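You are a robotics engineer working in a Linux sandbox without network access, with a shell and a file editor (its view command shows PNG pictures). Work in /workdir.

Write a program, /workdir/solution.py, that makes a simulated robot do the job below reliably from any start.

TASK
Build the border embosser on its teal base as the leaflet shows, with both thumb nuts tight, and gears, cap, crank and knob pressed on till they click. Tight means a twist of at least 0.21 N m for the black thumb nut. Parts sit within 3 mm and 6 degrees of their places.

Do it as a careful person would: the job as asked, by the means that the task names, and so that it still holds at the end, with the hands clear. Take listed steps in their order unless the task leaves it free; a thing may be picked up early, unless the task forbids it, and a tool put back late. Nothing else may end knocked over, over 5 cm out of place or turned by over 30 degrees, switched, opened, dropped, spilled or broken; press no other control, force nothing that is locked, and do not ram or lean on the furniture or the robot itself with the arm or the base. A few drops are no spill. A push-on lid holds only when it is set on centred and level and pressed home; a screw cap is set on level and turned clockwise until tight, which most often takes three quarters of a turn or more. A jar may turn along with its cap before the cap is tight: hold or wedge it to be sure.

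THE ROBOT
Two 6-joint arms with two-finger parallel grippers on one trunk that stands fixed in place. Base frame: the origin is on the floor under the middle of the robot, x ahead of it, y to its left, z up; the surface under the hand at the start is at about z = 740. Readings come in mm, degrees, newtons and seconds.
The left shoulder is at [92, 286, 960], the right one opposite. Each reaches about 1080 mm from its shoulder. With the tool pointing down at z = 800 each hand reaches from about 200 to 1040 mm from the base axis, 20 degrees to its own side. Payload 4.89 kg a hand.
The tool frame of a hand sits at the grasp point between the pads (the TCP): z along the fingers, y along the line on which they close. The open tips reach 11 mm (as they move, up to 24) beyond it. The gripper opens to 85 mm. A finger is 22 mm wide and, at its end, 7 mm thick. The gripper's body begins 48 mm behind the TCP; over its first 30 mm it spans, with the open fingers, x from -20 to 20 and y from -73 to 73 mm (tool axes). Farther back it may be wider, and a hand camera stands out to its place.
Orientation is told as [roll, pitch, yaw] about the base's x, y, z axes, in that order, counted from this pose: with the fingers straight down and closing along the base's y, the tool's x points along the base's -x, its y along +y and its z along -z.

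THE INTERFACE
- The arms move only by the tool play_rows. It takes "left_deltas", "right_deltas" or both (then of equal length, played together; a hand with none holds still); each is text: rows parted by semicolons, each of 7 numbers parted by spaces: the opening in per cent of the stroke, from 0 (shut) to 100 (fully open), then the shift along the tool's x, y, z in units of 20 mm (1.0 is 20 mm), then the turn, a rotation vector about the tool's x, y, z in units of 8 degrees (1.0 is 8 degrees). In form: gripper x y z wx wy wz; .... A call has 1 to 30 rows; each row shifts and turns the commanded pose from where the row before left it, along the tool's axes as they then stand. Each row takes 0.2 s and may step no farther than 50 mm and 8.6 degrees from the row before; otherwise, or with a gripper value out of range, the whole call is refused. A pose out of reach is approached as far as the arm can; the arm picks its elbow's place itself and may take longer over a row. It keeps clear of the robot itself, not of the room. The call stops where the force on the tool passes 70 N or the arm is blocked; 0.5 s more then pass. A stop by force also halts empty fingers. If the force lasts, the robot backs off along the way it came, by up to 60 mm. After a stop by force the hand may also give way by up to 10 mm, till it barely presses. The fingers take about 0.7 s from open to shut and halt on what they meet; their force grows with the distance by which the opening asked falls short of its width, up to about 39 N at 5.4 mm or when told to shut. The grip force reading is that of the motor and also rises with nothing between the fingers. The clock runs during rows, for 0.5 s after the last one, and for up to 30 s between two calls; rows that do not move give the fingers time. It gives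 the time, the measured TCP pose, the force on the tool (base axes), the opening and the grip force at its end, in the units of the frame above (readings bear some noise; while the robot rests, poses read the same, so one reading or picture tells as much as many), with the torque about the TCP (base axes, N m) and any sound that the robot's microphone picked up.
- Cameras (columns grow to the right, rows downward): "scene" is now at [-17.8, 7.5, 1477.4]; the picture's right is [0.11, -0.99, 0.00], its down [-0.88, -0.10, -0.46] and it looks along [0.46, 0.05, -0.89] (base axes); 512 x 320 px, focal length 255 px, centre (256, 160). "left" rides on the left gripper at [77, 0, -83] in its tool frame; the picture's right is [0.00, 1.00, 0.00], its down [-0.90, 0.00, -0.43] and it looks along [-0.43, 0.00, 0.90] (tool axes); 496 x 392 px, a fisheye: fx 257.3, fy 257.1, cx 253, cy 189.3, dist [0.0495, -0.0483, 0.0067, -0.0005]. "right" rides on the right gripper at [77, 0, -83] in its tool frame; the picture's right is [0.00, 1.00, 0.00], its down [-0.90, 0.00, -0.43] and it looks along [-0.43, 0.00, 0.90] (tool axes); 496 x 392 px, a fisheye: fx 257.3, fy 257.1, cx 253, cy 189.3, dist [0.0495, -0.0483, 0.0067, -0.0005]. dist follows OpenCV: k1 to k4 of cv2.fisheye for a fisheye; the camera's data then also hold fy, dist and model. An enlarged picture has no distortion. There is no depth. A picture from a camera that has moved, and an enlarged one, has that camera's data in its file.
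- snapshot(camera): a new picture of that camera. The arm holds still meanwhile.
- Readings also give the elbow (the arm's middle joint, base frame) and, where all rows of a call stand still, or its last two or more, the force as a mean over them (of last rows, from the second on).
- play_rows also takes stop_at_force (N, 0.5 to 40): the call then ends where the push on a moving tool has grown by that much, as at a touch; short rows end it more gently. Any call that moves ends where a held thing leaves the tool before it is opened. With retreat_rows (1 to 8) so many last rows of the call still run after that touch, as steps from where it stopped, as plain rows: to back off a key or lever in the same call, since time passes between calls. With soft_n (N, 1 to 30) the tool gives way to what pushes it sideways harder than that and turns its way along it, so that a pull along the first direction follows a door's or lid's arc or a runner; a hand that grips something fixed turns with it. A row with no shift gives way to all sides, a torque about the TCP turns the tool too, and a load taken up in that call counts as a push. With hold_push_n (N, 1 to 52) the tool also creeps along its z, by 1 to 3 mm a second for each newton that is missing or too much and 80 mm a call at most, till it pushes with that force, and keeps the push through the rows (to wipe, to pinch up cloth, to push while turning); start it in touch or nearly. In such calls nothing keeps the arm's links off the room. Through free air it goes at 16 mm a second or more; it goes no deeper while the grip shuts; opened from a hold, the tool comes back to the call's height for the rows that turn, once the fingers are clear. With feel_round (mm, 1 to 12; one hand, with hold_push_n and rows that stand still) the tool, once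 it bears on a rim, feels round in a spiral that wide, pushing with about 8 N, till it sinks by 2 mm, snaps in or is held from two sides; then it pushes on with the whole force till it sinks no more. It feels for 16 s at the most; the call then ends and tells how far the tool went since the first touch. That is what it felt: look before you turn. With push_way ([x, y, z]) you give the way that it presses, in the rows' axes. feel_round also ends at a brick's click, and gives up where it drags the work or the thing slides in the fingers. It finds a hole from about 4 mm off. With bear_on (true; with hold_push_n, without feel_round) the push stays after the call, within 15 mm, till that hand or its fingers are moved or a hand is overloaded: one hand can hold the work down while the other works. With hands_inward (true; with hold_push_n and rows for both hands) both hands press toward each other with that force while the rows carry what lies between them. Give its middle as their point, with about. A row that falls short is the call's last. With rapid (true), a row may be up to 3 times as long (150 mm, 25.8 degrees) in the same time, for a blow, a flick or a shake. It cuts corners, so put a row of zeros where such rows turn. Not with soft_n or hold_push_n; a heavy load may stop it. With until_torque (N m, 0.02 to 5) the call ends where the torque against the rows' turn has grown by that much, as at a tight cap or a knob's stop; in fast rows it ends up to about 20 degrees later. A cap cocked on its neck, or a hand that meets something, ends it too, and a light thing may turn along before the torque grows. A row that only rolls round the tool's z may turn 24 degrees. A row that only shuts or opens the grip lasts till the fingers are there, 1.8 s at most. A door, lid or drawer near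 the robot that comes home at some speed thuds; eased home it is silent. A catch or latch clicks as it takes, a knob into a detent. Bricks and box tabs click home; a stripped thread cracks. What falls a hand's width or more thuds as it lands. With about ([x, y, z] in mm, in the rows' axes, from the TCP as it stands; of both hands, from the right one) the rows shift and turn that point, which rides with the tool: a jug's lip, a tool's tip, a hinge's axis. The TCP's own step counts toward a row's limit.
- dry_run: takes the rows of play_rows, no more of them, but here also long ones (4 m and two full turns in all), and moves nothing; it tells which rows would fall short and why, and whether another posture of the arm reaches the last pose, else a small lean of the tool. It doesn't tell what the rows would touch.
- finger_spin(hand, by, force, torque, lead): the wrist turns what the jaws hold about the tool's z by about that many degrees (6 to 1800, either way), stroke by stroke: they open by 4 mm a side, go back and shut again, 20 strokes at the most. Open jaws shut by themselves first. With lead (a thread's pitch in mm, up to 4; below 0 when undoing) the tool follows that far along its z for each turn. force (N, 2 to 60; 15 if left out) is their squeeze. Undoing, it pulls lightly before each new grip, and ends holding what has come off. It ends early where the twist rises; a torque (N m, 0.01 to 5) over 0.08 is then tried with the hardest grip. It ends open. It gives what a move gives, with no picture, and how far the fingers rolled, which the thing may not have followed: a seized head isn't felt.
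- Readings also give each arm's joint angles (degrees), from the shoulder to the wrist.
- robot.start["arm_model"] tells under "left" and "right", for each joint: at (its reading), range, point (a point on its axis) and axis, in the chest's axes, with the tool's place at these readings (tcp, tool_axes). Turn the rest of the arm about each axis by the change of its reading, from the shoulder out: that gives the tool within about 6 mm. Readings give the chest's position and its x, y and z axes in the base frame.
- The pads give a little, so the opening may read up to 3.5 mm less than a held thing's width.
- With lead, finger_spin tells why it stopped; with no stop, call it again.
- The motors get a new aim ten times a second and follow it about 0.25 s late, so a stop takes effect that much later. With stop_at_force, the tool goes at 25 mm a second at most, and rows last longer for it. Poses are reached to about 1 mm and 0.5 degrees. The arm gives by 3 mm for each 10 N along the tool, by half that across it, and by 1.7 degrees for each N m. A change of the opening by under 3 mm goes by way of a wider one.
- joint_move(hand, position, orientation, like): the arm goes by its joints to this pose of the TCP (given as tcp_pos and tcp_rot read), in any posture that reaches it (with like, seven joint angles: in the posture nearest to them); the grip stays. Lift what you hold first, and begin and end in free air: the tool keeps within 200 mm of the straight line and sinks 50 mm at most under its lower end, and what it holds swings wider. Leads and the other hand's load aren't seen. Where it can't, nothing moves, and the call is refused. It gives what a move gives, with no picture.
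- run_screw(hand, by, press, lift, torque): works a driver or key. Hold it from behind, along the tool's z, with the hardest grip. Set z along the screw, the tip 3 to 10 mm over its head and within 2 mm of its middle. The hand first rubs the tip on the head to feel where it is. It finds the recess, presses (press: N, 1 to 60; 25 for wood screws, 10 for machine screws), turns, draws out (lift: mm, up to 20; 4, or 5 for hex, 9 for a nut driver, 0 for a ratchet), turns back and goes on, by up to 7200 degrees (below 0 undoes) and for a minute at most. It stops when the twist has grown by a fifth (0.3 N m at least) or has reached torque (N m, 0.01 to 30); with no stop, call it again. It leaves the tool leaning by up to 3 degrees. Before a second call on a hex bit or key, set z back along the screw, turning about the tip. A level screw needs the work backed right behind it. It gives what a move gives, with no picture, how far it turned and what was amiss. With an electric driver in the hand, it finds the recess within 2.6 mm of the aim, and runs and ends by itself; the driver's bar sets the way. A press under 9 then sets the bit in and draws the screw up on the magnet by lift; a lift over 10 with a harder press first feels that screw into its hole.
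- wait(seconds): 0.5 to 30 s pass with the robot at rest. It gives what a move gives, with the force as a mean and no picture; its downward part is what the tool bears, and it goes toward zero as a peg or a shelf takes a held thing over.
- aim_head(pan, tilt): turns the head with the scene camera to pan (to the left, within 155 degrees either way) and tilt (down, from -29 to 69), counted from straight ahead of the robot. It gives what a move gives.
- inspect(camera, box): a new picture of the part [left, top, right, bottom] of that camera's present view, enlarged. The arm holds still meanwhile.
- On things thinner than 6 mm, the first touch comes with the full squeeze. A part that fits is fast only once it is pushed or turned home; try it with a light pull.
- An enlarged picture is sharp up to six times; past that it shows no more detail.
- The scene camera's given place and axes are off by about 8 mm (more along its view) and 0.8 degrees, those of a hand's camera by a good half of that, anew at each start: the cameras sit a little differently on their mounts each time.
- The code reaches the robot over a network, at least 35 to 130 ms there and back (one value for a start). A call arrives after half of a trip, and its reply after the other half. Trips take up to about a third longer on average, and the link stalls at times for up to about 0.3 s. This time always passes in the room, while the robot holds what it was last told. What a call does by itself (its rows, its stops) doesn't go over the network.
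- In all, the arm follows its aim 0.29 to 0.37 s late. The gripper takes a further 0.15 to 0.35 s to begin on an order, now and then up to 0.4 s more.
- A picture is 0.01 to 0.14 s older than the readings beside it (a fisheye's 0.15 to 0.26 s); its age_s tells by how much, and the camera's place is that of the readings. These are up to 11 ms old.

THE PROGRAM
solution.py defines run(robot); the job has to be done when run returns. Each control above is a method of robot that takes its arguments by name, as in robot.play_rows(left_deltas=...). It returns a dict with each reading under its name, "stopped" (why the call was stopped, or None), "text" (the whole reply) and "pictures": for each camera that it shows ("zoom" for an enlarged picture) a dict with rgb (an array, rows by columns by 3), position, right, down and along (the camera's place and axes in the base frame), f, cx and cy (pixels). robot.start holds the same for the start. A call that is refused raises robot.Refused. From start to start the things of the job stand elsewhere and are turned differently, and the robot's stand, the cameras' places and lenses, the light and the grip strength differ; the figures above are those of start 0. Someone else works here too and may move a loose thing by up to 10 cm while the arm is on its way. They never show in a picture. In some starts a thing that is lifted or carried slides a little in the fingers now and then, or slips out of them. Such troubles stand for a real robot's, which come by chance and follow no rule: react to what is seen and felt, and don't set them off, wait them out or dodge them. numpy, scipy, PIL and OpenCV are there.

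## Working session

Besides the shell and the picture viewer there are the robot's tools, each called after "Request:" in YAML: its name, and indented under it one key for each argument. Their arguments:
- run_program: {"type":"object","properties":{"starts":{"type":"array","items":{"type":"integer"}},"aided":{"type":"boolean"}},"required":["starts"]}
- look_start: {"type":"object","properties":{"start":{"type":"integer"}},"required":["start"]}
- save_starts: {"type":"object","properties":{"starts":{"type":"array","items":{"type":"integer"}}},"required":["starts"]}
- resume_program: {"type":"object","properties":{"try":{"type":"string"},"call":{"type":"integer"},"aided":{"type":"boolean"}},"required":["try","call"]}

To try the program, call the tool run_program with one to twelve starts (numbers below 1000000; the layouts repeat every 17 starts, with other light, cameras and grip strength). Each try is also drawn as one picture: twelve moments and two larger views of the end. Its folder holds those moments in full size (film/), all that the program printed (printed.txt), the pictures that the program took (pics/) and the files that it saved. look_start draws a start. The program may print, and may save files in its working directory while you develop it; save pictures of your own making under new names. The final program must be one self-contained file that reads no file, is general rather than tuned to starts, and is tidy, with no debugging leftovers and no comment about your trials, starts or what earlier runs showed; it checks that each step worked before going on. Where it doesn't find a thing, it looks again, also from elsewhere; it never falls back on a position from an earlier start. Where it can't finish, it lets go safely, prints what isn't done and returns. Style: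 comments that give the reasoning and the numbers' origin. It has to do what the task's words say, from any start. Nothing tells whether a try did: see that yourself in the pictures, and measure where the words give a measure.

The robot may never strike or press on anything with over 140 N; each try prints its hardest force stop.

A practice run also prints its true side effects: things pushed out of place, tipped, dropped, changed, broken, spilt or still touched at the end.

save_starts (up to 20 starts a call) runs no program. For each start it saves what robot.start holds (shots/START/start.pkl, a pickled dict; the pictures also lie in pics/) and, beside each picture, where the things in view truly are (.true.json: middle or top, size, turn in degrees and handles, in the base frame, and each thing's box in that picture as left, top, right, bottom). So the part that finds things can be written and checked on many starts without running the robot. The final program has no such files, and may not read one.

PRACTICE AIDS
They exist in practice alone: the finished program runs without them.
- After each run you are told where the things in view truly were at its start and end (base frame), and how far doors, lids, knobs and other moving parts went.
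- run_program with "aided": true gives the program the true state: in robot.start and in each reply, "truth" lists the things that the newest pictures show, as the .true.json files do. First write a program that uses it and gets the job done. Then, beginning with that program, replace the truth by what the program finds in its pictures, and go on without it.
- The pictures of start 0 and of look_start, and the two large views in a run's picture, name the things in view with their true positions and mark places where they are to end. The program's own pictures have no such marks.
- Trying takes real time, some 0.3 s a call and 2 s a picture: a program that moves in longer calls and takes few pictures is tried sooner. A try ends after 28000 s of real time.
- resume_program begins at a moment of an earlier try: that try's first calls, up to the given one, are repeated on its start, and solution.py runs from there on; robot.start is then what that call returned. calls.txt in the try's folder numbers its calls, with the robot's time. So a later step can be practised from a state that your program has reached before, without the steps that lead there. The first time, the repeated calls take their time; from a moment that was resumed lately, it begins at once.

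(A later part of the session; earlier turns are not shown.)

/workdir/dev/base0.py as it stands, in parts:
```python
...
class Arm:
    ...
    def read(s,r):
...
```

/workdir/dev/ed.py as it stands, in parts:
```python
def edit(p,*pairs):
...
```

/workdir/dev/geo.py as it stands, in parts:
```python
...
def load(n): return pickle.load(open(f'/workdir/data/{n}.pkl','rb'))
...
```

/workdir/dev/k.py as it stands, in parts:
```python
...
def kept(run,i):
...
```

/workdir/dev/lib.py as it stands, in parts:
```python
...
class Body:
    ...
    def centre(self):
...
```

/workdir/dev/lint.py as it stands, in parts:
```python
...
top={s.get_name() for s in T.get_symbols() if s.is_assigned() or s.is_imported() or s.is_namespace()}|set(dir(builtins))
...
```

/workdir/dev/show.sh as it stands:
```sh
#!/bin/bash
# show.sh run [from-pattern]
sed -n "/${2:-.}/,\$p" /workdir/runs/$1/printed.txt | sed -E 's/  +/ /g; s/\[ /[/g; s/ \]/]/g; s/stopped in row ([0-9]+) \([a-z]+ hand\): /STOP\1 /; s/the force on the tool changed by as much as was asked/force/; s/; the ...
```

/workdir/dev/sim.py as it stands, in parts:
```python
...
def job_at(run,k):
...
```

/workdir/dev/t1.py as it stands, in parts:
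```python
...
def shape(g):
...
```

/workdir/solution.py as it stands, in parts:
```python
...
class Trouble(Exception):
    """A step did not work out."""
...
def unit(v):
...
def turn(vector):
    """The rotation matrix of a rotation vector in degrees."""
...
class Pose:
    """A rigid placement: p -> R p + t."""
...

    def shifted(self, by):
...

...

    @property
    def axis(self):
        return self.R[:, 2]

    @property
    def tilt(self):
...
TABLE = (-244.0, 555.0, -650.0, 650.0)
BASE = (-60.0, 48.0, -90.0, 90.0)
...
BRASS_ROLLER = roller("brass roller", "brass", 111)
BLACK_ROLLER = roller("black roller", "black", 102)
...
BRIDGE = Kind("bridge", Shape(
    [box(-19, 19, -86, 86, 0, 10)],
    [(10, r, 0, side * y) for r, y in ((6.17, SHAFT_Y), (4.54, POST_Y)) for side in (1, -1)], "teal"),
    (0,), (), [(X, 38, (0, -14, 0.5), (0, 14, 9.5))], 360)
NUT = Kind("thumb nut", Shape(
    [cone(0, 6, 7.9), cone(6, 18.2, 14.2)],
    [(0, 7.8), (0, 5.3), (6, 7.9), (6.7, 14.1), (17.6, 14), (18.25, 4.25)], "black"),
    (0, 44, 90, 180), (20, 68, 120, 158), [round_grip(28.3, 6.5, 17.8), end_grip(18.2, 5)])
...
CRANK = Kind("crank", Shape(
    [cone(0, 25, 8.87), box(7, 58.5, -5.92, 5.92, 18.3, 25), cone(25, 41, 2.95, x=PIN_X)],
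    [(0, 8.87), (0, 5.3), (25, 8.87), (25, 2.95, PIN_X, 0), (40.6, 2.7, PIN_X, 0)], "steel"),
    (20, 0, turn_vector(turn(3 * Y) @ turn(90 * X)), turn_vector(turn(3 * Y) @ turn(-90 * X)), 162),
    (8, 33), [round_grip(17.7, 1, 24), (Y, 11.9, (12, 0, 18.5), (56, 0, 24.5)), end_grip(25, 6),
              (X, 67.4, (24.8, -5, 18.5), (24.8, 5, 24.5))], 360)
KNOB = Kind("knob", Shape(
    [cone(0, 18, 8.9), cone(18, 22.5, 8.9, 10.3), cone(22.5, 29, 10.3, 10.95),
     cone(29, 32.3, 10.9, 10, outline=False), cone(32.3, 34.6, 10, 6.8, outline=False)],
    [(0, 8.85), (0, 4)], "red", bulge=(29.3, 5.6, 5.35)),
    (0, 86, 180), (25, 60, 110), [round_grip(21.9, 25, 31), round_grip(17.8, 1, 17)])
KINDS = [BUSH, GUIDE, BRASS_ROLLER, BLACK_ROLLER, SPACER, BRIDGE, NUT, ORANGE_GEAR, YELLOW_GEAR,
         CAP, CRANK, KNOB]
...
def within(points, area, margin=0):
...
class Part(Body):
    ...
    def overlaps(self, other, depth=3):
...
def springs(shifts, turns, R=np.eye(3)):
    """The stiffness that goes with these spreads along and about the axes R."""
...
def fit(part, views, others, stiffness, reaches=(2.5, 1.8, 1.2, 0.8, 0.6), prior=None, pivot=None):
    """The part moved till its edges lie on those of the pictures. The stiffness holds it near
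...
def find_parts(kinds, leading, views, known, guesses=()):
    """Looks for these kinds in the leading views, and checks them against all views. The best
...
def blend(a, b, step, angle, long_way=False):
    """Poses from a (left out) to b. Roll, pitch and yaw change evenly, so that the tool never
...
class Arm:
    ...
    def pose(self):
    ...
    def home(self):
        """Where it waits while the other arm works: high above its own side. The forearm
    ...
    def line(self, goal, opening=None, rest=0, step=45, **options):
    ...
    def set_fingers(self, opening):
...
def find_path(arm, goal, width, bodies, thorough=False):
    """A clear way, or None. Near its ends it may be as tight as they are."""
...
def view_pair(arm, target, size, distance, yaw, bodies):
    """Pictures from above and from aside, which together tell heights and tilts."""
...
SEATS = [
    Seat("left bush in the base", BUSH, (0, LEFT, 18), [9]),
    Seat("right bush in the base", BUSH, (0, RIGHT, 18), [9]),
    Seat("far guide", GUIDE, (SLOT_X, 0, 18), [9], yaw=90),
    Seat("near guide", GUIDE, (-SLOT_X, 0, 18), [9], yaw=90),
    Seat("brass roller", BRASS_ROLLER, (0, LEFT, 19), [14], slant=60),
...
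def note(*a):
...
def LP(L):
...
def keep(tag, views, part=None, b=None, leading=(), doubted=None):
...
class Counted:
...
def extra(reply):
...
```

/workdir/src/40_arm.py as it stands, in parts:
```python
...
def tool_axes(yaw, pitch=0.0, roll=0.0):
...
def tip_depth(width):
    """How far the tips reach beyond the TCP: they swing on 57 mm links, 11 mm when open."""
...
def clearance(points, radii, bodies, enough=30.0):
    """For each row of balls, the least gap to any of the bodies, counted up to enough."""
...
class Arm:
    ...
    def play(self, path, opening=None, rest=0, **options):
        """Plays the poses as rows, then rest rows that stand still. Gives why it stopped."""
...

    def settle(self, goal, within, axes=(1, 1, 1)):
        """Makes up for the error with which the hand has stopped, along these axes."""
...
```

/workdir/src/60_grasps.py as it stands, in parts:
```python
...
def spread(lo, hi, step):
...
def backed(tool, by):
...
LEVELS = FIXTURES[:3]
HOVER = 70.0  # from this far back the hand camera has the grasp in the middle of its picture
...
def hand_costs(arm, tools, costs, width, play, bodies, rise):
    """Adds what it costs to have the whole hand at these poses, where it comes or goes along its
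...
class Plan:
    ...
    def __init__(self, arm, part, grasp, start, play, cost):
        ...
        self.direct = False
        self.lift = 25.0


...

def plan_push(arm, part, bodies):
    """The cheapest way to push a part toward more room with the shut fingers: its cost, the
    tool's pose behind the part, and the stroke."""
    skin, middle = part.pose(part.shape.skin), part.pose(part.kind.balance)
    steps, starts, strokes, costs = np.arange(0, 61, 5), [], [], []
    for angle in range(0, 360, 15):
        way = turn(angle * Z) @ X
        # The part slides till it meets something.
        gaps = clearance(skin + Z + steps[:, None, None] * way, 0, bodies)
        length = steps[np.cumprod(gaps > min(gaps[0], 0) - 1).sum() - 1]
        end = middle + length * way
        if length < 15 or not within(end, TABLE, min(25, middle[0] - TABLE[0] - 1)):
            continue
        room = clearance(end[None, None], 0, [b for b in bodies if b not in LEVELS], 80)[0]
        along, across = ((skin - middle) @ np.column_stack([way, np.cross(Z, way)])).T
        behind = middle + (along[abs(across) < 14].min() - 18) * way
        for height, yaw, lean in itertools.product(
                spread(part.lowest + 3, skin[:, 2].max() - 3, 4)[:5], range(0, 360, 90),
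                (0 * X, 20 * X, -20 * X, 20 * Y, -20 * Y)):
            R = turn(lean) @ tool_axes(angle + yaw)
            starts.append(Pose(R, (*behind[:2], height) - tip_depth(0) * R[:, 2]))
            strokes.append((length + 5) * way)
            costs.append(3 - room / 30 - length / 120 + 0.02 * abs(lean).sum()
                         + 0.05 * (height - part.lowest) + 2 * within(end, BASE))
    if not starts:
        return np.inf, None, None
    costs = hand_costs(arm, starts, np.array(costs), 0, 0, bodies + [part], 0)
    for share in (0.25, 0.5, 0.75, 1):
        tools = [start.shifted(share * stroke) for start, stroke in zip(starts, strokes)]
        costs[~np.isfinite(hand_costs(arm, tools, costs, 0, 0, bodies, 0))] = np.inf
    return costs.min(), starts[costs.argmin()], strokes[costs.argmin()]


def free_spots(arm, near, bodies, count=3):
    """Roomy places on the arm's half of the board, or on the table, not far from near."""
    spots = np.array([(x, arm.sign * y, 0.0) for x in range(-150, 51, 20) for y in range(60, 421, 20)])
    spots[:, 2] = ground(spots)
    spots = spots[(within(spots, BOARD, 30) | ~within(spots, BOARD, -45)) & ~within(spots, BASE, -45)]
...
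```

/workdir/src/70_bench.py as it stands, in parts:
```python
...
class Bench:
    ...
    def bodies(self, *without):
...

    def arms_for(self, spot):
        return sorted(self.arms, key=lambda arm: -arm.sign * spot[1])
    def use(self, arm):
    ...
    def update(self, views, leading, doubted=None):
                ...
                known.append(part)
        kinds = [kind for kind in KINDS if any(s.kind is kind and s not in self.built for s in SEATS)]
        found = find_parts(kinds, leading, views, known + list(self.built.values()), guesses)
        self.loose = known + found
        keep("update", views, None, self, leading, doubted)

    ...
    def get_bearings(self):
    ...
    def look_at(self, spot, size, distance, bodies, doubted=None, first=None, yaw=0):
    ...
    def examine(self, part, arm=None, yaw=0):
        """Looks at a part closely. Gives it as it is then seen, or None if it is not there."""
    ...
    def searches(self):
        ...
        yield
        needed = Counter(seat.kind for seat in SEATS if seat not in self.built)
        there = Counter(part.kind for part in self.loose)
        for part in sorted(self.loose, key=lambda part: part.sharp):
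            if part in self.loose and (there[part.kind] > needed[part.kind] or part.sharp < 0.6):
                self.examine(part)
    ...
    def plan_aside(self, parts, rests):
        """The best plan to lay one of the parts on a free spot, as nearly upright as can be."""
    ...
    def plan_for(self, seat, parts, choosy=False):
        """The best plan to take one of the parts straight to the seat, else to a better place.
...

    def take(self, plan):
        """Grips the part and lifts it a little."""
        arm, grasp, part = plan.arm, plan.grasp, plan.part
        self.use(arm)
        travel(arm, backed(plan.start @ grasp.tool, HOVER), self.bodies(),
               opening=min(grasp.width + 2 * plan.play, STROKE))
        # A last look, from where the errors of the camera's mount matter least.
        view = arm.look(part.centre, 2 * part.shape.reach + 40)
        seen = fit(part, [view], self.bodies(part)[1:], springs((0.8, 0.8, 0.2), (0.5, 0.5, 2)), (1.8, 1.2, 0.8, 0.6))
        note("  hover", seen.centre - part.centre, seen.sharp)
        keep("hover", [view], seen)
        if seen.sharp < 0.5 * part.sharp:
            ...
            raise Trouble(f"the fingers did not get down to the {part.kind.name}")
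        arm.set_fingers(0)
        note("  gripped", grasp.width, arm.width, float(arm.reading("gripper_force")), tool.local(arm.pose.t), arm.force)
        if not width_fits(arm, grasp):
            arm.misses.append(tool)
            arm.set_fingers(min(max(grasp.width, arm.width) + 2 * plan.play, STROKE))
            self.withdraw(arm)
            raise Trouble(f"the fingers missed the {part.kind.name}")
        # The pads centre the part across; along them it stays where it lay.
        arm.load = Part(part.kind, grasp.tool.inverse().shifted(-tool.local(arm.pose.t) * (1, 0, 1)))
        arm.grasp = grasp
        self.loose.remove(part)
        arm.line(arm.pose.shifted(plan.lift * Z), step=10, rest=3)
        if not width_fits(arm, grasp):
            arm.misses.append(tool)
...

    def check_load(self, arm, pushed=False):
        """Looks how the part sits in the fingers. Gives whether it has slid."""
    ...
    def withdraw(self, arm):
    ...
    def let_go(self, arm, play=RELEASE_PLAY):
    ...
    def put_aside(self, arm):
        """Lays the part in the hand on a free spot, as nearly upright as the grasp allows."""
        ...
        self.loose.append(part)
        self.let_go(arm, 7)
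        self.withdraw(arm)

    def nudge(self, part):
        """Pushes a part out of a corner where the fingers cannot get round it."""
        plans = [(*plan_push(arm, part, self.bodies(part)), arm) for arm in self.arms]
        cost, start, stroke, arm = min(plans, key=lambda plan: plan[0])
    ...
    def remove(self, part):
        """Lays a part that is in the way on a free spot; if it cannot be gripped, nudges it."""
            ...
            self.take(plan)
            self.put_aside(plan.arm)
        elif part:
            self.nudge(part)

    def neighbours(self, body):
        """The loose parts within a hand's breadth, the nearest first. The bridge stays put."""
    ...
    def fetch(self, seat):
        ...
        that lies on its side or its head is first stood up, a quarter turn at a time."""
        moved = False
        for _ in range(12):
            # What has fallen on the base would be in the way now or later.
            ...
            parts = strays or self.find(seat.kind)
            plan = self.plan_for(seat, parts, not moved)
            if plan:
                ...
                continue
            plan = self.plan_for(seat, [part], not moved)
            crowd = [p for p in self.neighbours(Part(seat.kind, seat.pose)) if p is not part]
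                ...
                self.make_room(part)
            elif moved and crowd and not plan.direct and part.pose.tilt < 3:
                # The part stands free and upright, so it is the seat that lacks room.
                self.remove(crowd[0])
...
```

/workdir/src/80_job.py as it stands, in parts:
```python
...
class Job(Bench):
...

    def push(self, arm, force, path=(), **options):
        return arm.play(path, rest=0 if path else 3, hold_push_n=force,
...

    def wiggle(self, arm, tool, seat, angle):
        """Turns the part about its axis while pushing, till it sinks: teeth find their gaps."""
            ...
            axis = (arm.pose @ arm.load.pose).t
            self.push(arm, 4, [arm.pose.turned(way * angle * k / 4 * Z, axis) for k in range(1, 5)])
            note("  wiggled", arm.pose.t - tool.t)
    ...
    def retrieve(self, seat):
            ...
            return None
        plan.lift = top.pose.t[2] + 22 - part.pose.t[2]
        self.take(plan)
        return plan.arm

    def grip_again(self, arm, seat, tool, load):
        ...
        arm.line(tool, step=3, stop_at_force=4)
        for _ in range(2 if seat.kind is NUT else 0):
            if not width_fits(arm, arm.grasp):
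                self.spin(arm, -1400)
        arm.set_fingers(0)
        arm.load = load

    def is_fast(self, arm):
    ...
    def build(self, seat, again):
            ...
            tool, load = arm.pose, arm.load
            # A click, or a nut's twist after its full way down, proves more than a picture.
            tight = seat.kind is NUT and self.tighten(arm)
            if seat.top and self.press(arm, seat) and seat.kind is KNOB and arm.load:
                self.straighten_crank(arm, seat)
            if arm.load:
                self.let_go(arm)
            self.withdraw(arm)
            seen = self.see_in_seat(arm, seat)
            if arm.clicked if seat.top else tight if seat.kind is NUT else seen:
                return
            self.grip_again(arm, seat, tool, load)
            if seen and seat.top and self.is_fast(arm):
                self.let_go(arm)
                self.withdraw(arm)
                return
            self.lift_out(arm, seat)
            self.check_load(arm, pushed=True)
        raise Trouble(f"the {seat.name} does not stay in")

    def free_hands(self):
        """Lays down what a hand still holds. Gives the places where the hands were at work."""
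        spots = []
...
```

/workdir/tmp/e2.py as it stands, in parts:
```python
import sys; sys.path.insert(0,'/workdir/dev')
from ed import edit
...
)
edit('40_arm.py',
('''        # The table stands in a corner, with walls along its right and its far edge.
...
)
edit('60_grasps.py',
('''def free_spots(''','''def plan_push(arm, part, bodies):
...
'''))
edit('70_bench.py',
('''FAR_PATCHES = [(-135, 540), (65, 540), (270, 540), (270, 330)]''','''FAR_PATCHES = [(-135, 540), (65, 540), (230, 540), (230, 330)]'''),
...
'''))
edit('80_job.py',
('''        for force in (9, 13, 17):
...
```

```bash
cd /workdir && export OMP_NUM_THREADS=1 && cat > tmp/e3.py <<'EOF'
import sys; sys.path.insert(0,'/workdir/dev')
from ed import edit
edit('60_grasps.py',('''        self.lift = 25.0
''',''))
edit('70_bench.py',
('''    def arms_for(self''','''    @property
    def needed(self):
        return Counter(seat.kind for seat in SEATS if seat not in self.built)

    def arms_for(self'''),
(('''        kinds = [kind for kind in KINDS if any(''','''        keep("update"'''),
'''        found = known + find_parts(self.needed, leading, views, known + list(self.built.values()), guesses)
        # The base's holes and marks can pass for parts, so only a missing part can be there.
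        missing = self.needed - Counter(p.kind for p in found if not within(p.centre, BASE))
        self.loose = [p for p in found if p.kind in missing or not within(p.centre, BASE)]
'''),
('''        needed = Counter(seat.kind for seat in SEATS if seat not in self.built)
        there = Counter(part.kind for part in self.loose)
''','''        surplus = Counter(part.kind for part in self.loose) - self.needed
'''),
('''(there[part.kind] > needed[part.kind] or part.sharp < 0.6)''','''(part.kind in surplus or 0 < part.sharp < 0.6)'''),
('''    def take(self, plan):
        """Grips the part and lifts it a little."""
''','''    def grip(self, plan):
'''),
(('''        arm.line(arm.pose.shifted(plan.lift''','''    def check_load'''),
'''
    def take(self, plan):
        """Grips the part and lifts it a little."""
        self.grip(plan)
        arm, tool = plan.arm, plan.arm.pose
        arm.line(tool.shifted(25 * Z), step=10, rest=3)
        if not width_fits(arm, plan.grasp):
            arm.misses.append(tool)
        self.check_load(arm)

'''),
('''        moved = False
''','''        laid = None
'''),
('''self.plan_for(seat, parts, not moved)''','''self.plan_for(seat, parts, laid is None)'''),
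('''self.plan_for(seat, [part], not moved)''','''self.plan_for(seat, [part], laid is None)'''),
('''            elif moved and crowd and not plan.direct and part.pose.tilt < 3:
''','''            elif crowd and not plan.direct and laid and laid.overlaps(part) and part.pose.tilt < 25:
'''),
('''                self.put_aside(plan.arm)
                moved = True
''','''                laid = self.put_aside(plan.arm)
'''),
('''        self.let_go(arm, 7)
        self.withdraw(arm)
''','''        self.let_go(arm, 7)
        self.withdraw(arm)
        return part
'''))
edit('80_job.py',
('''        plan.lift = top.pose.t[2] + 22 - part.pose.t[2]
        self.take(plan)
''','''        self.grip(plan)
        self.take_out(plan.arm, seat)
'''),
('''        for _ in range(2 if seat.kind is NUT else 0):
            if not width_fits(arm, arm.grasp):
                self.spin(arm, -1400)
        arm.set_fingers(0)
        arm.load = load
''','''        arm.set_fingers(0)
        arm.load = load

    def take_out(self, arm, seat):
        for _ in range(2 if seat.kind is NUT else 0):
            self.spin(arm, -1400)
            # Undoing ends with the fingers shut once the nut has come off.
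            if width_fits(arm, arm.grasp):
                break
        arm.set_fingers(0)
        self.lift_out(arm, seat)
        self.check_load(arm, pushed=True)
'''),
(('''            # A click, or a nut's twist after''','''        raise Trouble(f"the {seat.name} does not stay in")'''),
'''            tight = seat.kind is NUT and self.tighten(arm)
            if seat.top and self.press(arm, seat) and seat.kind is KNOB and arm.load:
                self.straighten_crank(arm, seat)
            if arm.load:
                self.let_go(arm)
            self.withdraw(arm)
            # A click, or a nut's twist after its full way down, proves more than a picture.
            if tight or seat.top and arm.clicked:
                return
            seen = seat.kind is not NUT and self.see_in_seat(arm, seat)
            if seen and not seat.top:
                return
            self.grip_again(arm, seat, tool, load)
            # The click may have gone unheard.
            if seen and self.is_fast(arm):
                self.let_go(arm)
                self.withdraw(arm)
                return
            self.take_out(arm, seat)
'''))
EOF
python tmp/e3.py && cat > dev/r1.py <<'EOF'

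import traceback
_run = run
_leave = Job.leave
def final_look(self):
    try:
        if len(self.built) == len(SEATS):
            arm = self.arms[0] if np.linalg.norm(self.arms[0].pose.t - self.arms[0].home.t) > 20 else self.arms[1]
            views = view_pair(arm, np.array([0, 0, 115.]), 190, 300, 90 * arm.sign, self.bodies())
            out = []
            for s in SEATS[-7:]:
                p = fit(Part(s.kind, s.pose), views, self.bodies(self.built[s])[1:], springs((2, 2, 2), (1.5, 1.5, 5)))
                out.append(f'{s.kind.name} {(p.pose.t - s.pose.t).round(1)} {p.sharp:.2f}' + (f' yaw {p.pose.yaw:.1f}' if s.kind is CRANK else ''))
            note('FINAL', ' | '.join(out)); keep('final', views, None, self)
    except Trouble as t: print('final look', t)
    _leave(self)
Job.leave = final_look
def run(robot):
    try:
        _run(Counted(robot))
    except Exception:
        print(traceback.format_exc())
    print(' ' * 2500)
EOF
cat dev/r1.py > dev/r4.py; cat >> dev/r4.py <<'EOF'

# dev only: opens the fingers on the way to practise the recoveries
_travel, _r1 = travel, run
CH = {}
def travel(arm, goal, bodies, opening=None, rest=3):
    job = CH.get('job')
    if job and arm.load and len(job.built) in CH['drops']:
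        seat = SEATS[len(job.built)]; part = goal @ arm.load.pose
        if np.linalg.norm((part.t - seat.pose.t)[:2]) < 8:
            CH['drops'].remove(len(job.built)); rng = CH['rng']
            path = find_path(arm, goal, arm.width, bodies, True)
            dense = [q for a, b in zip([arm.pose] + path, path) for q in blend(a, b, 8, 8)]
            back = rng.choice([0, 0, 1, 2, 4, 7]); at = dense[max(len(dense) - 1 - back, 0)]
            _travel(arm, at, bodies)
            note('CHAOS drop', seat.name, (arm.pose @ arm.load.pose).t - seat.pose.t)
            arm.set_fingers(min(arm.width + 14, 85)); arm.set_fingers(0)
            raise Trouble('the held thing left the tool')
    _travel(arm, goal, bodies, opening, rest)
_init = Job.__init__
def init(self, robot):
    _init(self, robot); CH['job'] = self
    CH['rng'] = rng = np.random.default_rng(int(robot.start['pictures']['scene']['rgb'].sum()))
    CH['drops'] = set(int(k) for k in rng.choice([0, 1, 2, 3, 6, 7], 2, replace=False)) | set(int(k) for k in rng.choice(range(9, 18), 3, replace=False))
    note('CHAOS plan', sorted(CH['drops']))
Job.__init__ = init
EOF
./build.sh dev/r4.py && python dev/lint.py solution.py | head; cd dev; cat > t43.py <<'EOF'
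from sim import *
b=job_at('019_start65',16); tag,vs,_=kept('019_start65',134); b.loose=LP(kept.extra['loose'])
for p in b.loose: print(p.kind.name,p.centre,p.pose.tilt)
p=[p for p in b.loose if p.kind is CRANK][0]
for arm in b.arms:
    t0=time.process_time(); c,s,st=plan_push(arm,p,b.bodies(p)); print(arm.side,c,s and (s.t,s.tilt),st,time.process_time()-t0)
near=b.neighbours(p); print([q.kind.name for q in near],[bool(b.plan_aside([q],q.kind.rests)) for q in near])
for q in near:
  for arm in b.arms:
    t0=time.process_time(); c,s,st=plan_push(arm,q,b.bodies(q)); print(arm.side,c,s and (s.t,s.tilt),st,time.process_time()-t0)
EOF
python t43.py
```

```text
knob [93.03 42.65 10.03] 85.9098183463352
crank [82.53 80.16 13.85] 91.03131754199654
left inf (array([68.93, 51.85, 24.62]), np.float64(180.0)) [14.14 14.14  0.  ] 1.5697091890000001
right inf (array([68.93, 51.85, 24.62]), np.float64(180.0)) [14.14 14.14  0.  ] 1.3219723829999999
['knob'] [False]
left 4.174611474247337 (array([69.02, 61.62, 41.19]), np.float64(160.00000000000003)) [ 17.32 -10.     0.  ] 1.365165791
right 4.256819878280721 (array([69.02, 61.62, 41.19]), np.float64(160.00000000000003)) [ 17.32 -10.     0.  ] 1.216255833
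```

```bash
cd /workdir && export OMP_NUM_THREADS=1 && cat > tmp/e4.py <<'EOF'
import sys; sys.path.insert(0,'/workdir/dev')
from ed import edit
edit('60_grasps.py',
(('''def plan_push(''','''def free_spots('''),
'''def plan_push(arm, part, bodies):
    """The cheapest way to move a part toward more room with the shut fingertips, from behind or
    from on top: its cost, the tool's first pose, the stroke, and whether it is from on top."""
    skin, middle = part.pose(part.shape.skin), part.pose(part.kind.balance)
    tops = [(*spot[:2], skin[np.linalg.norm((skin - spot)[:, :2], axis=1) < 13, 2].max(initial=0) + 3)
            for spot in [middle, *part.pose(part.shape.mid)[:3]]]
    steps, options = np.arange(0, 61, 5), []
    for angle in range(0, 360, 15):
        way = turn(angle * Z) @ X
        # The part slides till it meets something.
        gaps = clearance(skin + Z + steps[:, None, None] * way, 0, bodies)
        length = steps[np.cumprod(gaps > min(gaps[0], 0) - 1).sum() - 1]
        end = middle + length * way
        if length < 15 or not within(end, TABLE, min(25, middle[0] - TABLE[0] - 1)):
            continue
        room = clearance(end[None, None], 0, [b for b in bodies if b not in LEVELS], 80)[0]
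        cost = 3 - room / 30 - length / 120 + 2 * within(end, BASE)
        along, across = ((skin - middle) @ np.column_stack([way, np.cross(Z, way)])).T
        behind = middle + (along[abs(across) < 14].min() - 18) * way
        tips = [((*behind[:2], z), False) for z in spread(part.lowest + 3, middle[2], 4)]
        for (tip, on_top), yaw, lean in itertools.product(
                tips + [(top, True) for top in tops], range(0, 360, 90),
                (0 * X, 20 * X, -20 * X, 20 * Y, -20 * Y)):
            R = turn(lean) @ tool_axes(angle + yaw)
            options.append((cost + 0.02 * abs(lean).sum() + 0.5 * on_top,
                            Pose(R, tip - tip_depth(0) * R[:, 2]), (length + 5 * (not on_top)) * way, on_top))
    if not options:
        return (np.inf,)
    costs, starts, strokes, _ = zip(*options)
    costs = hand_costs(arm, starts, np.array(costs), 0, 0, bodies + [part], 0)
    for share in (0.25, 0.5, 0.75, 1):
        tools = [start.shifted(share * stroke) for start, stroke in zip(starts, strokes)]
        costs[~np.isfinite(hand_costs(arm, tools, costs, 0, 0, bodies, 0))] = np.inf
    return costs.min(), *options[costs.argmin()][1:]


'''))
edit('40_arm.py',
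('''    def settle(self''','''    def push(self, force, path=(), **options):
        """Presses straight down with this force, while the hand stands or follows the path."""
        return self.play(path, rest=0 if path else 3, hold_push_n=force,
                         push_way=[float(v) for v in -self.pose.R[2]], **options)

    def settle(self'''))
s=open('/workdir/src/80_job.py').read()
i=s.index('    def push(self'); j=s.index('    def wiggle')
s=(s[:i]+s[j:]).replace('self.push(arm, ','arm.push('); open('/workdir/src/80_job.py','w').write(s)
edit('70_bench.py',
(('''        plans = [(*plan_push''','''        self.withdraw(arm)
        self.look_at(part.centre + stroke'''),
'''        plans = {arm: plan_push(arm, part, self.bodies(part)) for arm in self.arms}
        arm = min(plans, key=lambda arm: plans[arm][0])
        if not np.isfinite(plans[arm][0]):
            raise Trouble(f"the fingers have no room round the {part.kind.name}")
        _, start, stroke, on_top = plans[arm]
        note("nudge", part.kind.name, part.centre, stroke, start.t, start.tilt, on_top)
        self.use(arm)
        arm.set_fingers(0)
        travel(arm, backed(start, HOVER), self.bodies())
        arm.misses.append(start)
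        if not arm.line(start, step=5, stop_at_force=4):
            if not on_top:
                arm.line(start.shifted(stroke), step=4, stop_at_force=8)
                arm.line(arm.pose.shifted(-4 * unit(stroke)))
            elif arm.line(start.shifted(-8 * Z), step=1, stop_at_force=2.5):
                arm.push(3, blend(arm.pose, arm.pose.shifted(stroke), 4, 8), soft_n=8)
            note("  nudged", arm.pose.t - start.t, arm.force)
'''))
EOF
python tmp/e4.py && cat > dev/r5.py <<'EOF'

import traceback
def run(robot):
    try:
        job = Job(Counted(robot)); job.get_bearings()
        real = plan_push
        parts = sorted([p for p in job.loose if p.kind not in (BRIDGE, BRASS_ROLLER, BLACK_ROLLER) and (p.pose.tilt > 15 or p.shape.height < 30)], key=lambda p: -min(p.pose.tilt, 180 - p.pose.tilt))[:6]
        for k, part in enumerate(parts):
            try:
                part = job.examine(part)
                if not part: continue
                TOP[0] = k % 3 != 2
                job.nudge(part)
                note('  now', [(p.centre - part.centre, round(p.pose.tilt)) for p in job.loose if p.kind is part.kind and np.linalg.norm(p.centre - part.centre) < 90], 'was', round(part.pose.tilt))
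            except Trouble as t: print(t); job.free_hands()
        job.leave()
    except Exception:
        print(traceback.format_exc())
    print(' ' * 2500)
TOP = [True]
EOF
./build.sh dev/r5.py && sed -i 's/ + 0.5 \* on_top,/ + (-5 if TOP[0] else 5) * on_top,/' solution.py && grep -c "TOP\[0\]" solution.py; cd dev; sed -i 's/c,s,st=plan_push/c,s,st,*o=plan_push/; s/st,time.process/st,o,time.process/' t43.py; python t43.py
```

```text
2
knob [93.03 42.65 10.03] 85.9098183463352
crank [82.53 80.16 13.85] 91.03131754199654
left 2.7043454427667584 (array([90.67, 73.59, 47.56]), np.float64(180.0)) [ 0. 60.  0.] [True] 4.654803977
right 2.675538569308174 (array([90.67, 73.59, 47.56]), np.float64(180.0)) [ 0. 60.  0.] [True] 5.196363429
['knob'] [False]
left 2.8281312560984455 (array([84.85, 43.97, 47.53]), np.float64(180.0)) [ -0. -60.   0.] [True] 5.1230089979999995
right 2.815225714231345 (array([84.85, 43.97, 47.53]), np.float64(180.0)) [ -0. -60.   0.] [True] 5.437761324
```

Request:
run_program:
  starts: [90,99,96]

```text
start 90: the program ran to its end; ended at 469 s after 170 calls; force stops 0; side effects: none; picture: runs/021_start90/film.png
truly, at the start (base frame, mm): bronze bush middle [193.0, -52.0, 747.0], turned 119.0 degrees; bronze bush middle [513.0, -62.0, 747.0], turned 131.0 degrees; bronze bush middle [193.0, 141.0, 747.0], turned -175.0 degrees; bronze bush middle [440.0, -181.0, 758.0], turned 12.0 degrees; brass pattern roller middle [379.0, 326.0, 795.0], turned -84.0 degrees; black pressure roller middle [407.0, -299.0, 766.0], turned -22.0 degrees; white strip guide middle [430.0, 237.0, 775.0], turned -112.0 degrees; spacer tube middle [474.0, 335.0, 749.0], turned 7.0 degrees; white strip guide middle [513.0, -182.0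, 764.0], turned 85.0 degrees; spacer tube middle [248.0, 53.0, 777.0], turned 12.0 degrees; teal bridge plate middle [297.0, -20.0, 764.0], turned -90.0 degrees; black thumb nut middle [482.0, 153.0, 760.0], turned 170.0 degrees; black thumb nut middle [210.0, -282.0, 749.0], turned -127.0 degrees; orange gear middle [388.0, -194.0, 759.0], turned -151.0 degrees; yellow gear middle [396.0, 119.0, 759.0], turned -159.0 degrees; black spindle cap middle [483.0, 220.0, 757.0], turned -105.0 degrees
truly, at the end (base frame, mm): bronze bush middle [193.0, -52.0, 747.0], turned 119.0 degrees; bronze bush middle [513.0, -62.0, 747.0], turned 131.0 degrees; bronze bush middle [193.0, 141.0, 747.0], turned -175.0 degrees; bronze bush middle [440.0, -181.0, 758.0], turned 12.0 degrees; brass pattern roller middle [379.0, 326.0, 795.0], turned -84.0 degrees; black pressure roller middle [407.0, -299.0, 766.0], turned -22.0 degrees; white strip guide middle [430.0, 237.0, 775.0], turned -112.0 degrees; spacer tube middle [485.0, 334.0, 749.0], turned -173.0 degrees; white strip guide middle [513.0, -182.0, 764.0], turned 85.0 degrees; spacer tube middle [248.0, 53.0, 777.0], turned 12.0 degrees; teal bridge plate middle [297.0, -20.0, 764.0], turned -90.0 degrees; black thumb nut middle [513.0, 123.0, 753.0], turned 129.0 degrees; black thumb nut middle [203.0, -340.0, 749.0], turned -136.0 degrees; orange gear middle [372.0, -137.0, 759.0], turned -151.0 degrees; yellow gear middle [367.0, 169.0, 759.0], turned -161.0 degrees; black spindle cap middle [483.0, 220.0, 757.0], turned -105.0 degrees

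start 99: the program ran to its end; ended at 446 s after 164 calls; force stops 0; side effects: none; picture: runs/021_start99/film.png
truly, at the start (base frame, mm): bronze bush middle [312.0, -37.0, 747.0], turned -168.0 degrees; bronze bush middle [344.0, 36.0, 758.0], turned 40.0 degrees; bronze bush middle [610.0, 324.0, 747.0], turned 56.0 degrees; bronze bush middle [312.0, -130.0, 747.0], turned 12.0 degrees; brass pattern roller middle [308.0, 137.0, 795.0], turned 169.0 degrees; black pressure roller middle [502.0, -238.0, 802.0], turned -170.0 degrees; white strip guide middle [456.0, 288.0, 775.0], turned 115.0 degrees; spacer tube middle [404.0, 287.0, 777.0], turned -64.0 degrees; white strip guide middle [621.0, -190.0, 764.0], turned -100.0 degrees; spacer tube middle [614.0, -259.0, 766.0], turned 167.0 degrees; teal bridge plate middle [397.0, -20.0, 764.0], turned -90.0 degrees; black thumb nut middle [315.0, 286.0, 749.0], turned 30.0 degrees; black thumb nut middle [530.0, -176.0, 760.0], turned 136.0 degrees; orange gear middle [613.0, -124.0, 755.0], turned -164.0 degrees; yellow gear middle [480.0, 342.0, 748.0], turned 132.0 degrees; black spindle cap middle [426.0, 173.0, 757.0], turned -116.0 degrees
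truly, at the end (base frame, mm): bronze bush middle [312.0, -37.0, 747.0], turned -168.0 degrees; bronze bush middle [344.0, 36.0, 758.0], turned 40.0 degrees; bronze bush middle [671.0, 323.0, 747.0], turned 54.0 degrees; bronze bush middle [311.0, -183.0, 747.0], turned 7.0 degrees; brass pattern roller middle [308.0, 206.0, 755.0], turned 180.0 degrees; black pressure roller middle [502.0, -238.0, 802.0], turned -170.0 degrees; white strip guide middle [456.0, 288.0, 775.0], turned 115.0 degrees; spacer tube middle [404.0, 287.0, 777.0], turned -64.0 degrees; white strip guide middle [621.0, -190.0, 764.0], turned -100.0 degrees; spacer tube middle [614.0, -259.0, 766.0], turned 167.0 degrees; teal bridge plate middle [397.0, -20.0, 764.0], turned -90.0 degrees; black thumb nut middle [314.0, 279.0, 749.0], turned 30.0 degrees; black thumb nut middle [530.0, -176.0, 760.0], turned 136.0 degrees; orange gear middle [613.0, -123.0, 754.0], turned -165.0 degrees; yellow gear middle [480.0, 342.0, 748.0], turned 132.0 degrees; black spindle cap middle [430.0, 171.0, 757.0], turned -118.0 degrees

start 96: the program ran to its end; ended at 433 s after 163 calls; force stops 0; side effects: none; picture: runs/021_start96/film.png
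truly, at the start (base frame, mm): bronze bush middle [426.0, 48.0, 758.0], turned -59.0 degrees; bronze bush middle [511.0, -201.0, 749.0], turned -78.0 degrees; bronze bush middle [450.0, 92.0, 758.0], turned -104.0 degrees; bronze bush middle [348.0, -289.0, 758.0], turned 109.0 degrees; brass pattern roller middle [285.0, 245.0, 806.0], turned -136.0 degrees; black pressure roller middle [334.0, -401.0, 791.0], turned -132.0 degrees; white strip guide middle [316.0, 99.0, 775.0], turned 42.0 degrees; spacer tube middle [233.0, -64.0, 766.0], turned 24.0 degrees; white strip guide middle [200.0, -297.0, 764.0], turned -47.0 degrees; spacer tube middle [206.0, -146.0, 749.0], turned 95.0 degrees; teal bridge plate middle [297.0, -70.0, 764.0], turned -90.0 degrees; black thumb nut middle [360.0, 272.0, 749.0], turned -103.0 degrees; black thumb nut middle [400.0, -242.0, 760.0], turned -54.0 degrees; orange gear middle [427.0, -364.0, 759.0], turned -146.0 degrees; yellow gear middle [236.0, 101.0, 756.0], turned 178.0 degrees; black spindle cap middle [203.0, -107.0, 746.0], turned 106.0 degrees
truly, at the end (base frame, mm): bronze bush middle [426.0, 48.0, 758.0], turned -59.0 degrees; bronze bush middle [511.0, -195.0, 749.0], turned -81.0 degrees; bronze bush middle [450.0, 92.0, 758.0], turned -104.0 degrees; bronze bush middle [345.0, -269.0, 759.0], turned 135.0 degrees; brass pattern roller middle [285.0, 245.0, 806.0], turned -136.0 degrees; black pressure roller middle [334.0, -401.0, 791.0], turned -132.0 degrees; white strip guide middle [316.0, 99.0, 775.0], turned 42.0 degrees; spacer tube middle [233.0, -64.0, 766.0], turned 24.0 degrees; white strip guide middle [200.0, -297.0, 764.0], turned -47.0 degrees; spacer tube middle [209.0, -152.0, 749.0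], turned 95.0 degrees; teal bridge plate middle [297.0, -70.0, 764.0], turned -90.0 degrees; black thumb nut middle [360.0, 272.0, 749.0], turned -103.0 degrees; black thumb nut middle [371.0, -193.0, 760.0], turned -45.0 degrees; orange gear middle [427.0, -364.0, 759.0], turned -146.0 degrees; yellow gear middle [215.0, 134.0, 748.0], turned -170.0 degrees; black spindle cap middle [203.0, -107.0, 746.0], turned 106.0 degrees
```

```bash
cd /workdir && for n in 90 99 96; do echo "## $n"; dev/show.sh 021_start$n nudge 200 | grep -v examined; done
```

```text
## 90
 168 k2 nudge spacer [47.35 354.78 8.71] [60. 0. 0.] [47.35 354.78 44.49] 180.0 True
 180 k2 nudged [61.88 3.15 -11.52] [0.3 -0.6 0.1]
 188 k3 now [(array([11.06, -0.84, 0.02]), 90)] was 90
 208 k4 nudge crank [-201.78 -76.45 7.64] [-15.53 -57.96 0.] [-198.74 -50.55 44.59] 180.0 True
 230 k4 nudged [-16.13 -59.91 -3.01] [0. 1.5 3.4]
 246 k5 now [(array([-14.11, -55.46, 0.06]), 90)] was 90
 256 k6 nudge thumb nut [-216.85 -261.97 9.18] [-0. -65. 0.] [-208.67 -229.83 33.42] 160.0 False
 271 k6 nudged [-0.32 -63.03 -2.04] [-0.2 0.2 0.1]
 282 k7 now [(array([-7.02, -58.29, -0.09]), 0)] was 0
 320 k8 nudge thumb nut [54.79 172.96 20.] [30. -51.96 0.] [54.84 172.94 56.04] 180.0 True
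 345 k8 nudged [29.84 -53.29 -1.47] [0.2 -1.5 4.9]
 355 k9 now [(array([30.86, -29.88, -6.96]), 53)] was 0
 407 k10 nudge orange gear [-39.05 -173.83 18.98] [-15.53 57.96 0.] [-38.99 -173.86 53.87] 180.0 True
 431 k10 nudged [-16.21 58.19 -3.39] [0.3 -0.6 3.8]
 438 k11 now [(array([-15.9 , 56.91, 0.07]), 0)] was 0
 494 k12 nudge yellow gear [-31.13 139. 19.09] [-32.5 56.29 0.] [-13.26 108.14 40.77] 180.0 False
 515 k12 nudged [-31.13 53.59 0.6] [1.1 -0.4 0.5]
 523 k13 now [(array([-29.14, 49.72, -0.06]), 0)] was 0
## 99
 184 k2 nudge knob [92.14 49.77 10.04] [0. 60. 0.] [83.86 49.65 47.53] 180.0 True
 204 k2 nudged [2.01 60.59 -13.81] [2.1 -1.1 0.7]
 211 k3 now [(array([-0.15, 6. , 0.01]), 86)] was 86
 259 k4 nudge orange gear [85.39 -104.01 14.55] [0. 60. 0.] [87.57 -103.96 52.56] 180.0 True
 282 k4 nudged [-1.44 60.79 -17.65] [-0.4 -0.7 0.]
 291 k5 now [(array([0.79, 0.72, -0.18]), 25)] was 27
 321 k6 nudge bush [-215.12 -110.12 7.5] [-0. -65. 0.] [-215.08 -81.71 29.29] 180.0 False
 338 k6 nudged [-1.31 -61.73 2.62] [-0.5 0.6 0.1]
 345 k7 now [(array([-1.08, -52.62, -0.07]), 180)] was 180
 364 k8 nudge thumb nut [-212.05 306.23 9.1] [12.94 -48.3 0.] [-212.11 306.24 45.15] 180.0 True
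 377 k8 nudged [14.87 -46.04 -7.73] [-0.3 0.7 0.2]
 384 k9 now [(array([-1.21, -6.72, -0.06]), 0)] was 0
 428 k10 nudge cap [-100.96 193.44 17.01] [42.43 -42.43 0.] [-101. 193.44 49.91] 180.0 True
 448 k10 nudged [43.67 -39.32 -8.29] [0.6 -0.5 0.4]
 456 k11 now [(array([3.97, -2.31, 0.01]), 0)] was 0
 493 k12 nudge bush [83.05 344.14 7.53] [65. 0. 0.] [54.59 344.14 33.51] 180.0 False
 509 k12 nudged [65.56 -0.8 0.71] [0.8 -0.1 0.1]
 514 k13 now [(array([60.87, -0.94, 0.29]), 4)] was 0
## 96
 151 k2 nudge spacer [-220.64 -76.28 8.74] [9.06 -33.81 0.] [-220.64 -76.28 44.52] 180.0 True
 160 k2 nudged [9.65 -35.41 -7.98] [0.6 0.6 -0.8]
 168 k3 now [(array([26.85, 82.49, 17.23]), 0), (array([2.82, -5.89, 0.01]), 90)] was 90
 193 k4 nudge bush [83.46 -131.53 9.1] [0. 60. 0.] [87.74 -131.5 48.14] 180.0 True
 212 k4 nudged [0.01 60.88 -14.8] [-0.4 0. 0.9]
 221 k5 now [(array([-1.31, 6.23, 0.91]), 85)] was 72
 247 k6 nudge yellow gear [-191.15 170.62 16.86] [-16.82 62.79 0.] [-180.43 135.9 39.06] 180.0 False
 263 k6 nudged [-15.11 59.55 0.74] [0.4 2. 4.2]
 272 k7 now [(array([-20.27, 32.95, -8.96]), 0)] was 38
 331 k8 nudge crank [38.97 -347.34 13.84] [-15.53 -57.96 0.] [64.82 -350.92 54.52] 180.0 True
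 354 k8 nudged [-14.13 -59.37 -11.38] [-0.1 -0.5 0.5]
 361 k9 now [(array([-5.39, -13.94, -6.16]), 90)] was 16
 413 k10 nudge bush [-79.02 -218.76 18.56] [-15.53 57.96 0.] [-78.99 -218.74 53.01] 180.0 True
 434 k10 nudged [-13.53 59.56 -10.07] [0.2 -0.2 0.7]
 440 k11 now [(array([-3.03, 19.72, 0.99]), 63), (array([-61.51, -47.28, -0.12]), 89)] was 0
 502 k12 nudge thumb nut [-27.24 -171.87 20.15] [-32.5 56.29 0.] [-11.14 -199.79 45.84] 180.0 False
 523 k12 nudged [-30.87 52.17 -1.] [0.5 0.7 -0.7]
 531 k13 now [(array([-29.07, 48.39, -0.08]), 0)] was 0
```

```bash
cd /workdir/dev && export OMP_NUM_THREADS=1 && cat > t44.py <<'EOF'
from k import *
for i in range(1,14):
    tag,vs,_=kept('021_start99',i); L=LP(kept.extra['loose'])
    print(i,[(p.centre.round(),round(p.pose.tilt),round(p.sharp,2)) for p in L if p.kind is BRASS_ROLLER],[(v.side,v.blockers[0].pose.t.round()) for v in vs][:2])
EOF
python t44.py; grep -n "heard" ../runs/021_start99/printed.txt | head
```

```text
1 [(array([-219.,  157.,   56.]), 0, np.float64(0.84))] [('left', array([-75., 106., 339.])), ('left', array([-171.,  -92.,  276.]))]
2 [(array([-219.,  157.,   56.]), 0, np.float64(0.84))] [('left', array([147.,  48., 176.])), ('left', array([ 91., -78., 140.]))]
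3 [(array([-219.,  157.,   56.]), 0, np.float64(0.84))] [('left', array([153.,  76., 243.])), ('left', array([ 75., -79., 195.]))]
4 [(array([-219.,  157.,   56.]), 0, np.float64(0.84))] [('right', array([145., -99., 184.])), ('right', array([ 85.,  22., 142.]))]
5 [(array([-219.,  157.,   56.]), 0, np.float64(0.84))] [('right', array([144., -68., 253.])), ('right', array([ 68.,  84., 203.]))]
6 [(array([-219.,  157.,   56.]), 0, np.float64(0.84))] [('right', array([-160., -107.,  177.])), ('right', array([-214.,   18.,  135.]))]
7 [(array([-219.,  157.,   56.]), 0, np.float64(0.84))] [('right', array([-158., -140.,  245.])), ('right', array([-233.,   18.,  193.]))]
8 [(array([-219.,  157.,   56.]), 0, np.float64(0.84))] [('left', array([-151.,  303.,  174.])), ('left', array([-212.,  179.,  133.]))]
9 [(array([-219.,  157.,   56.]), 0, np.float64(0.84)), (array([-219.,  229.,   15.]), 90, np.float64(0.63))] [('left', array([-147.,  278.,  246.])), ('left', array([-222.,  125.,  196.]))]
10 [(array([-219.,  157.,   56.]), 0, np.float64(0.84)), (array([-219.,  229.,   15.]), 90, np.float64(0.63))] [('left', array([-41., 189., 180.])), ('left', array([-100.,   63.,  143.]))]
11 [(array([-219.,  157.,   56.]), 0, np.float64(0.84)), (array([-219.,  229.,   15.]), 90, np.float64(0.63))] [('left', array([-22., 168., 255.])), ('left', array([-97.,  14., 201.]))]
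12 [(array([-219.,  157.,   56.]), 0, np.float64(0.84)), (array([-219.,  229.,   15.]), 90, np.float64(0.63))] [('left', array([143., 343., 173.])), ('left', array([ 84., 218., 131.]))]
13 [(array([-219.,  157.,   56.]), 0, np.float64(0.84)), (array([-219.,  229.,   15.]), 90, np.float64(0.63))] [('left', array([176., 343., 244.])), ('left', array([101., 188., 191.]))]
```

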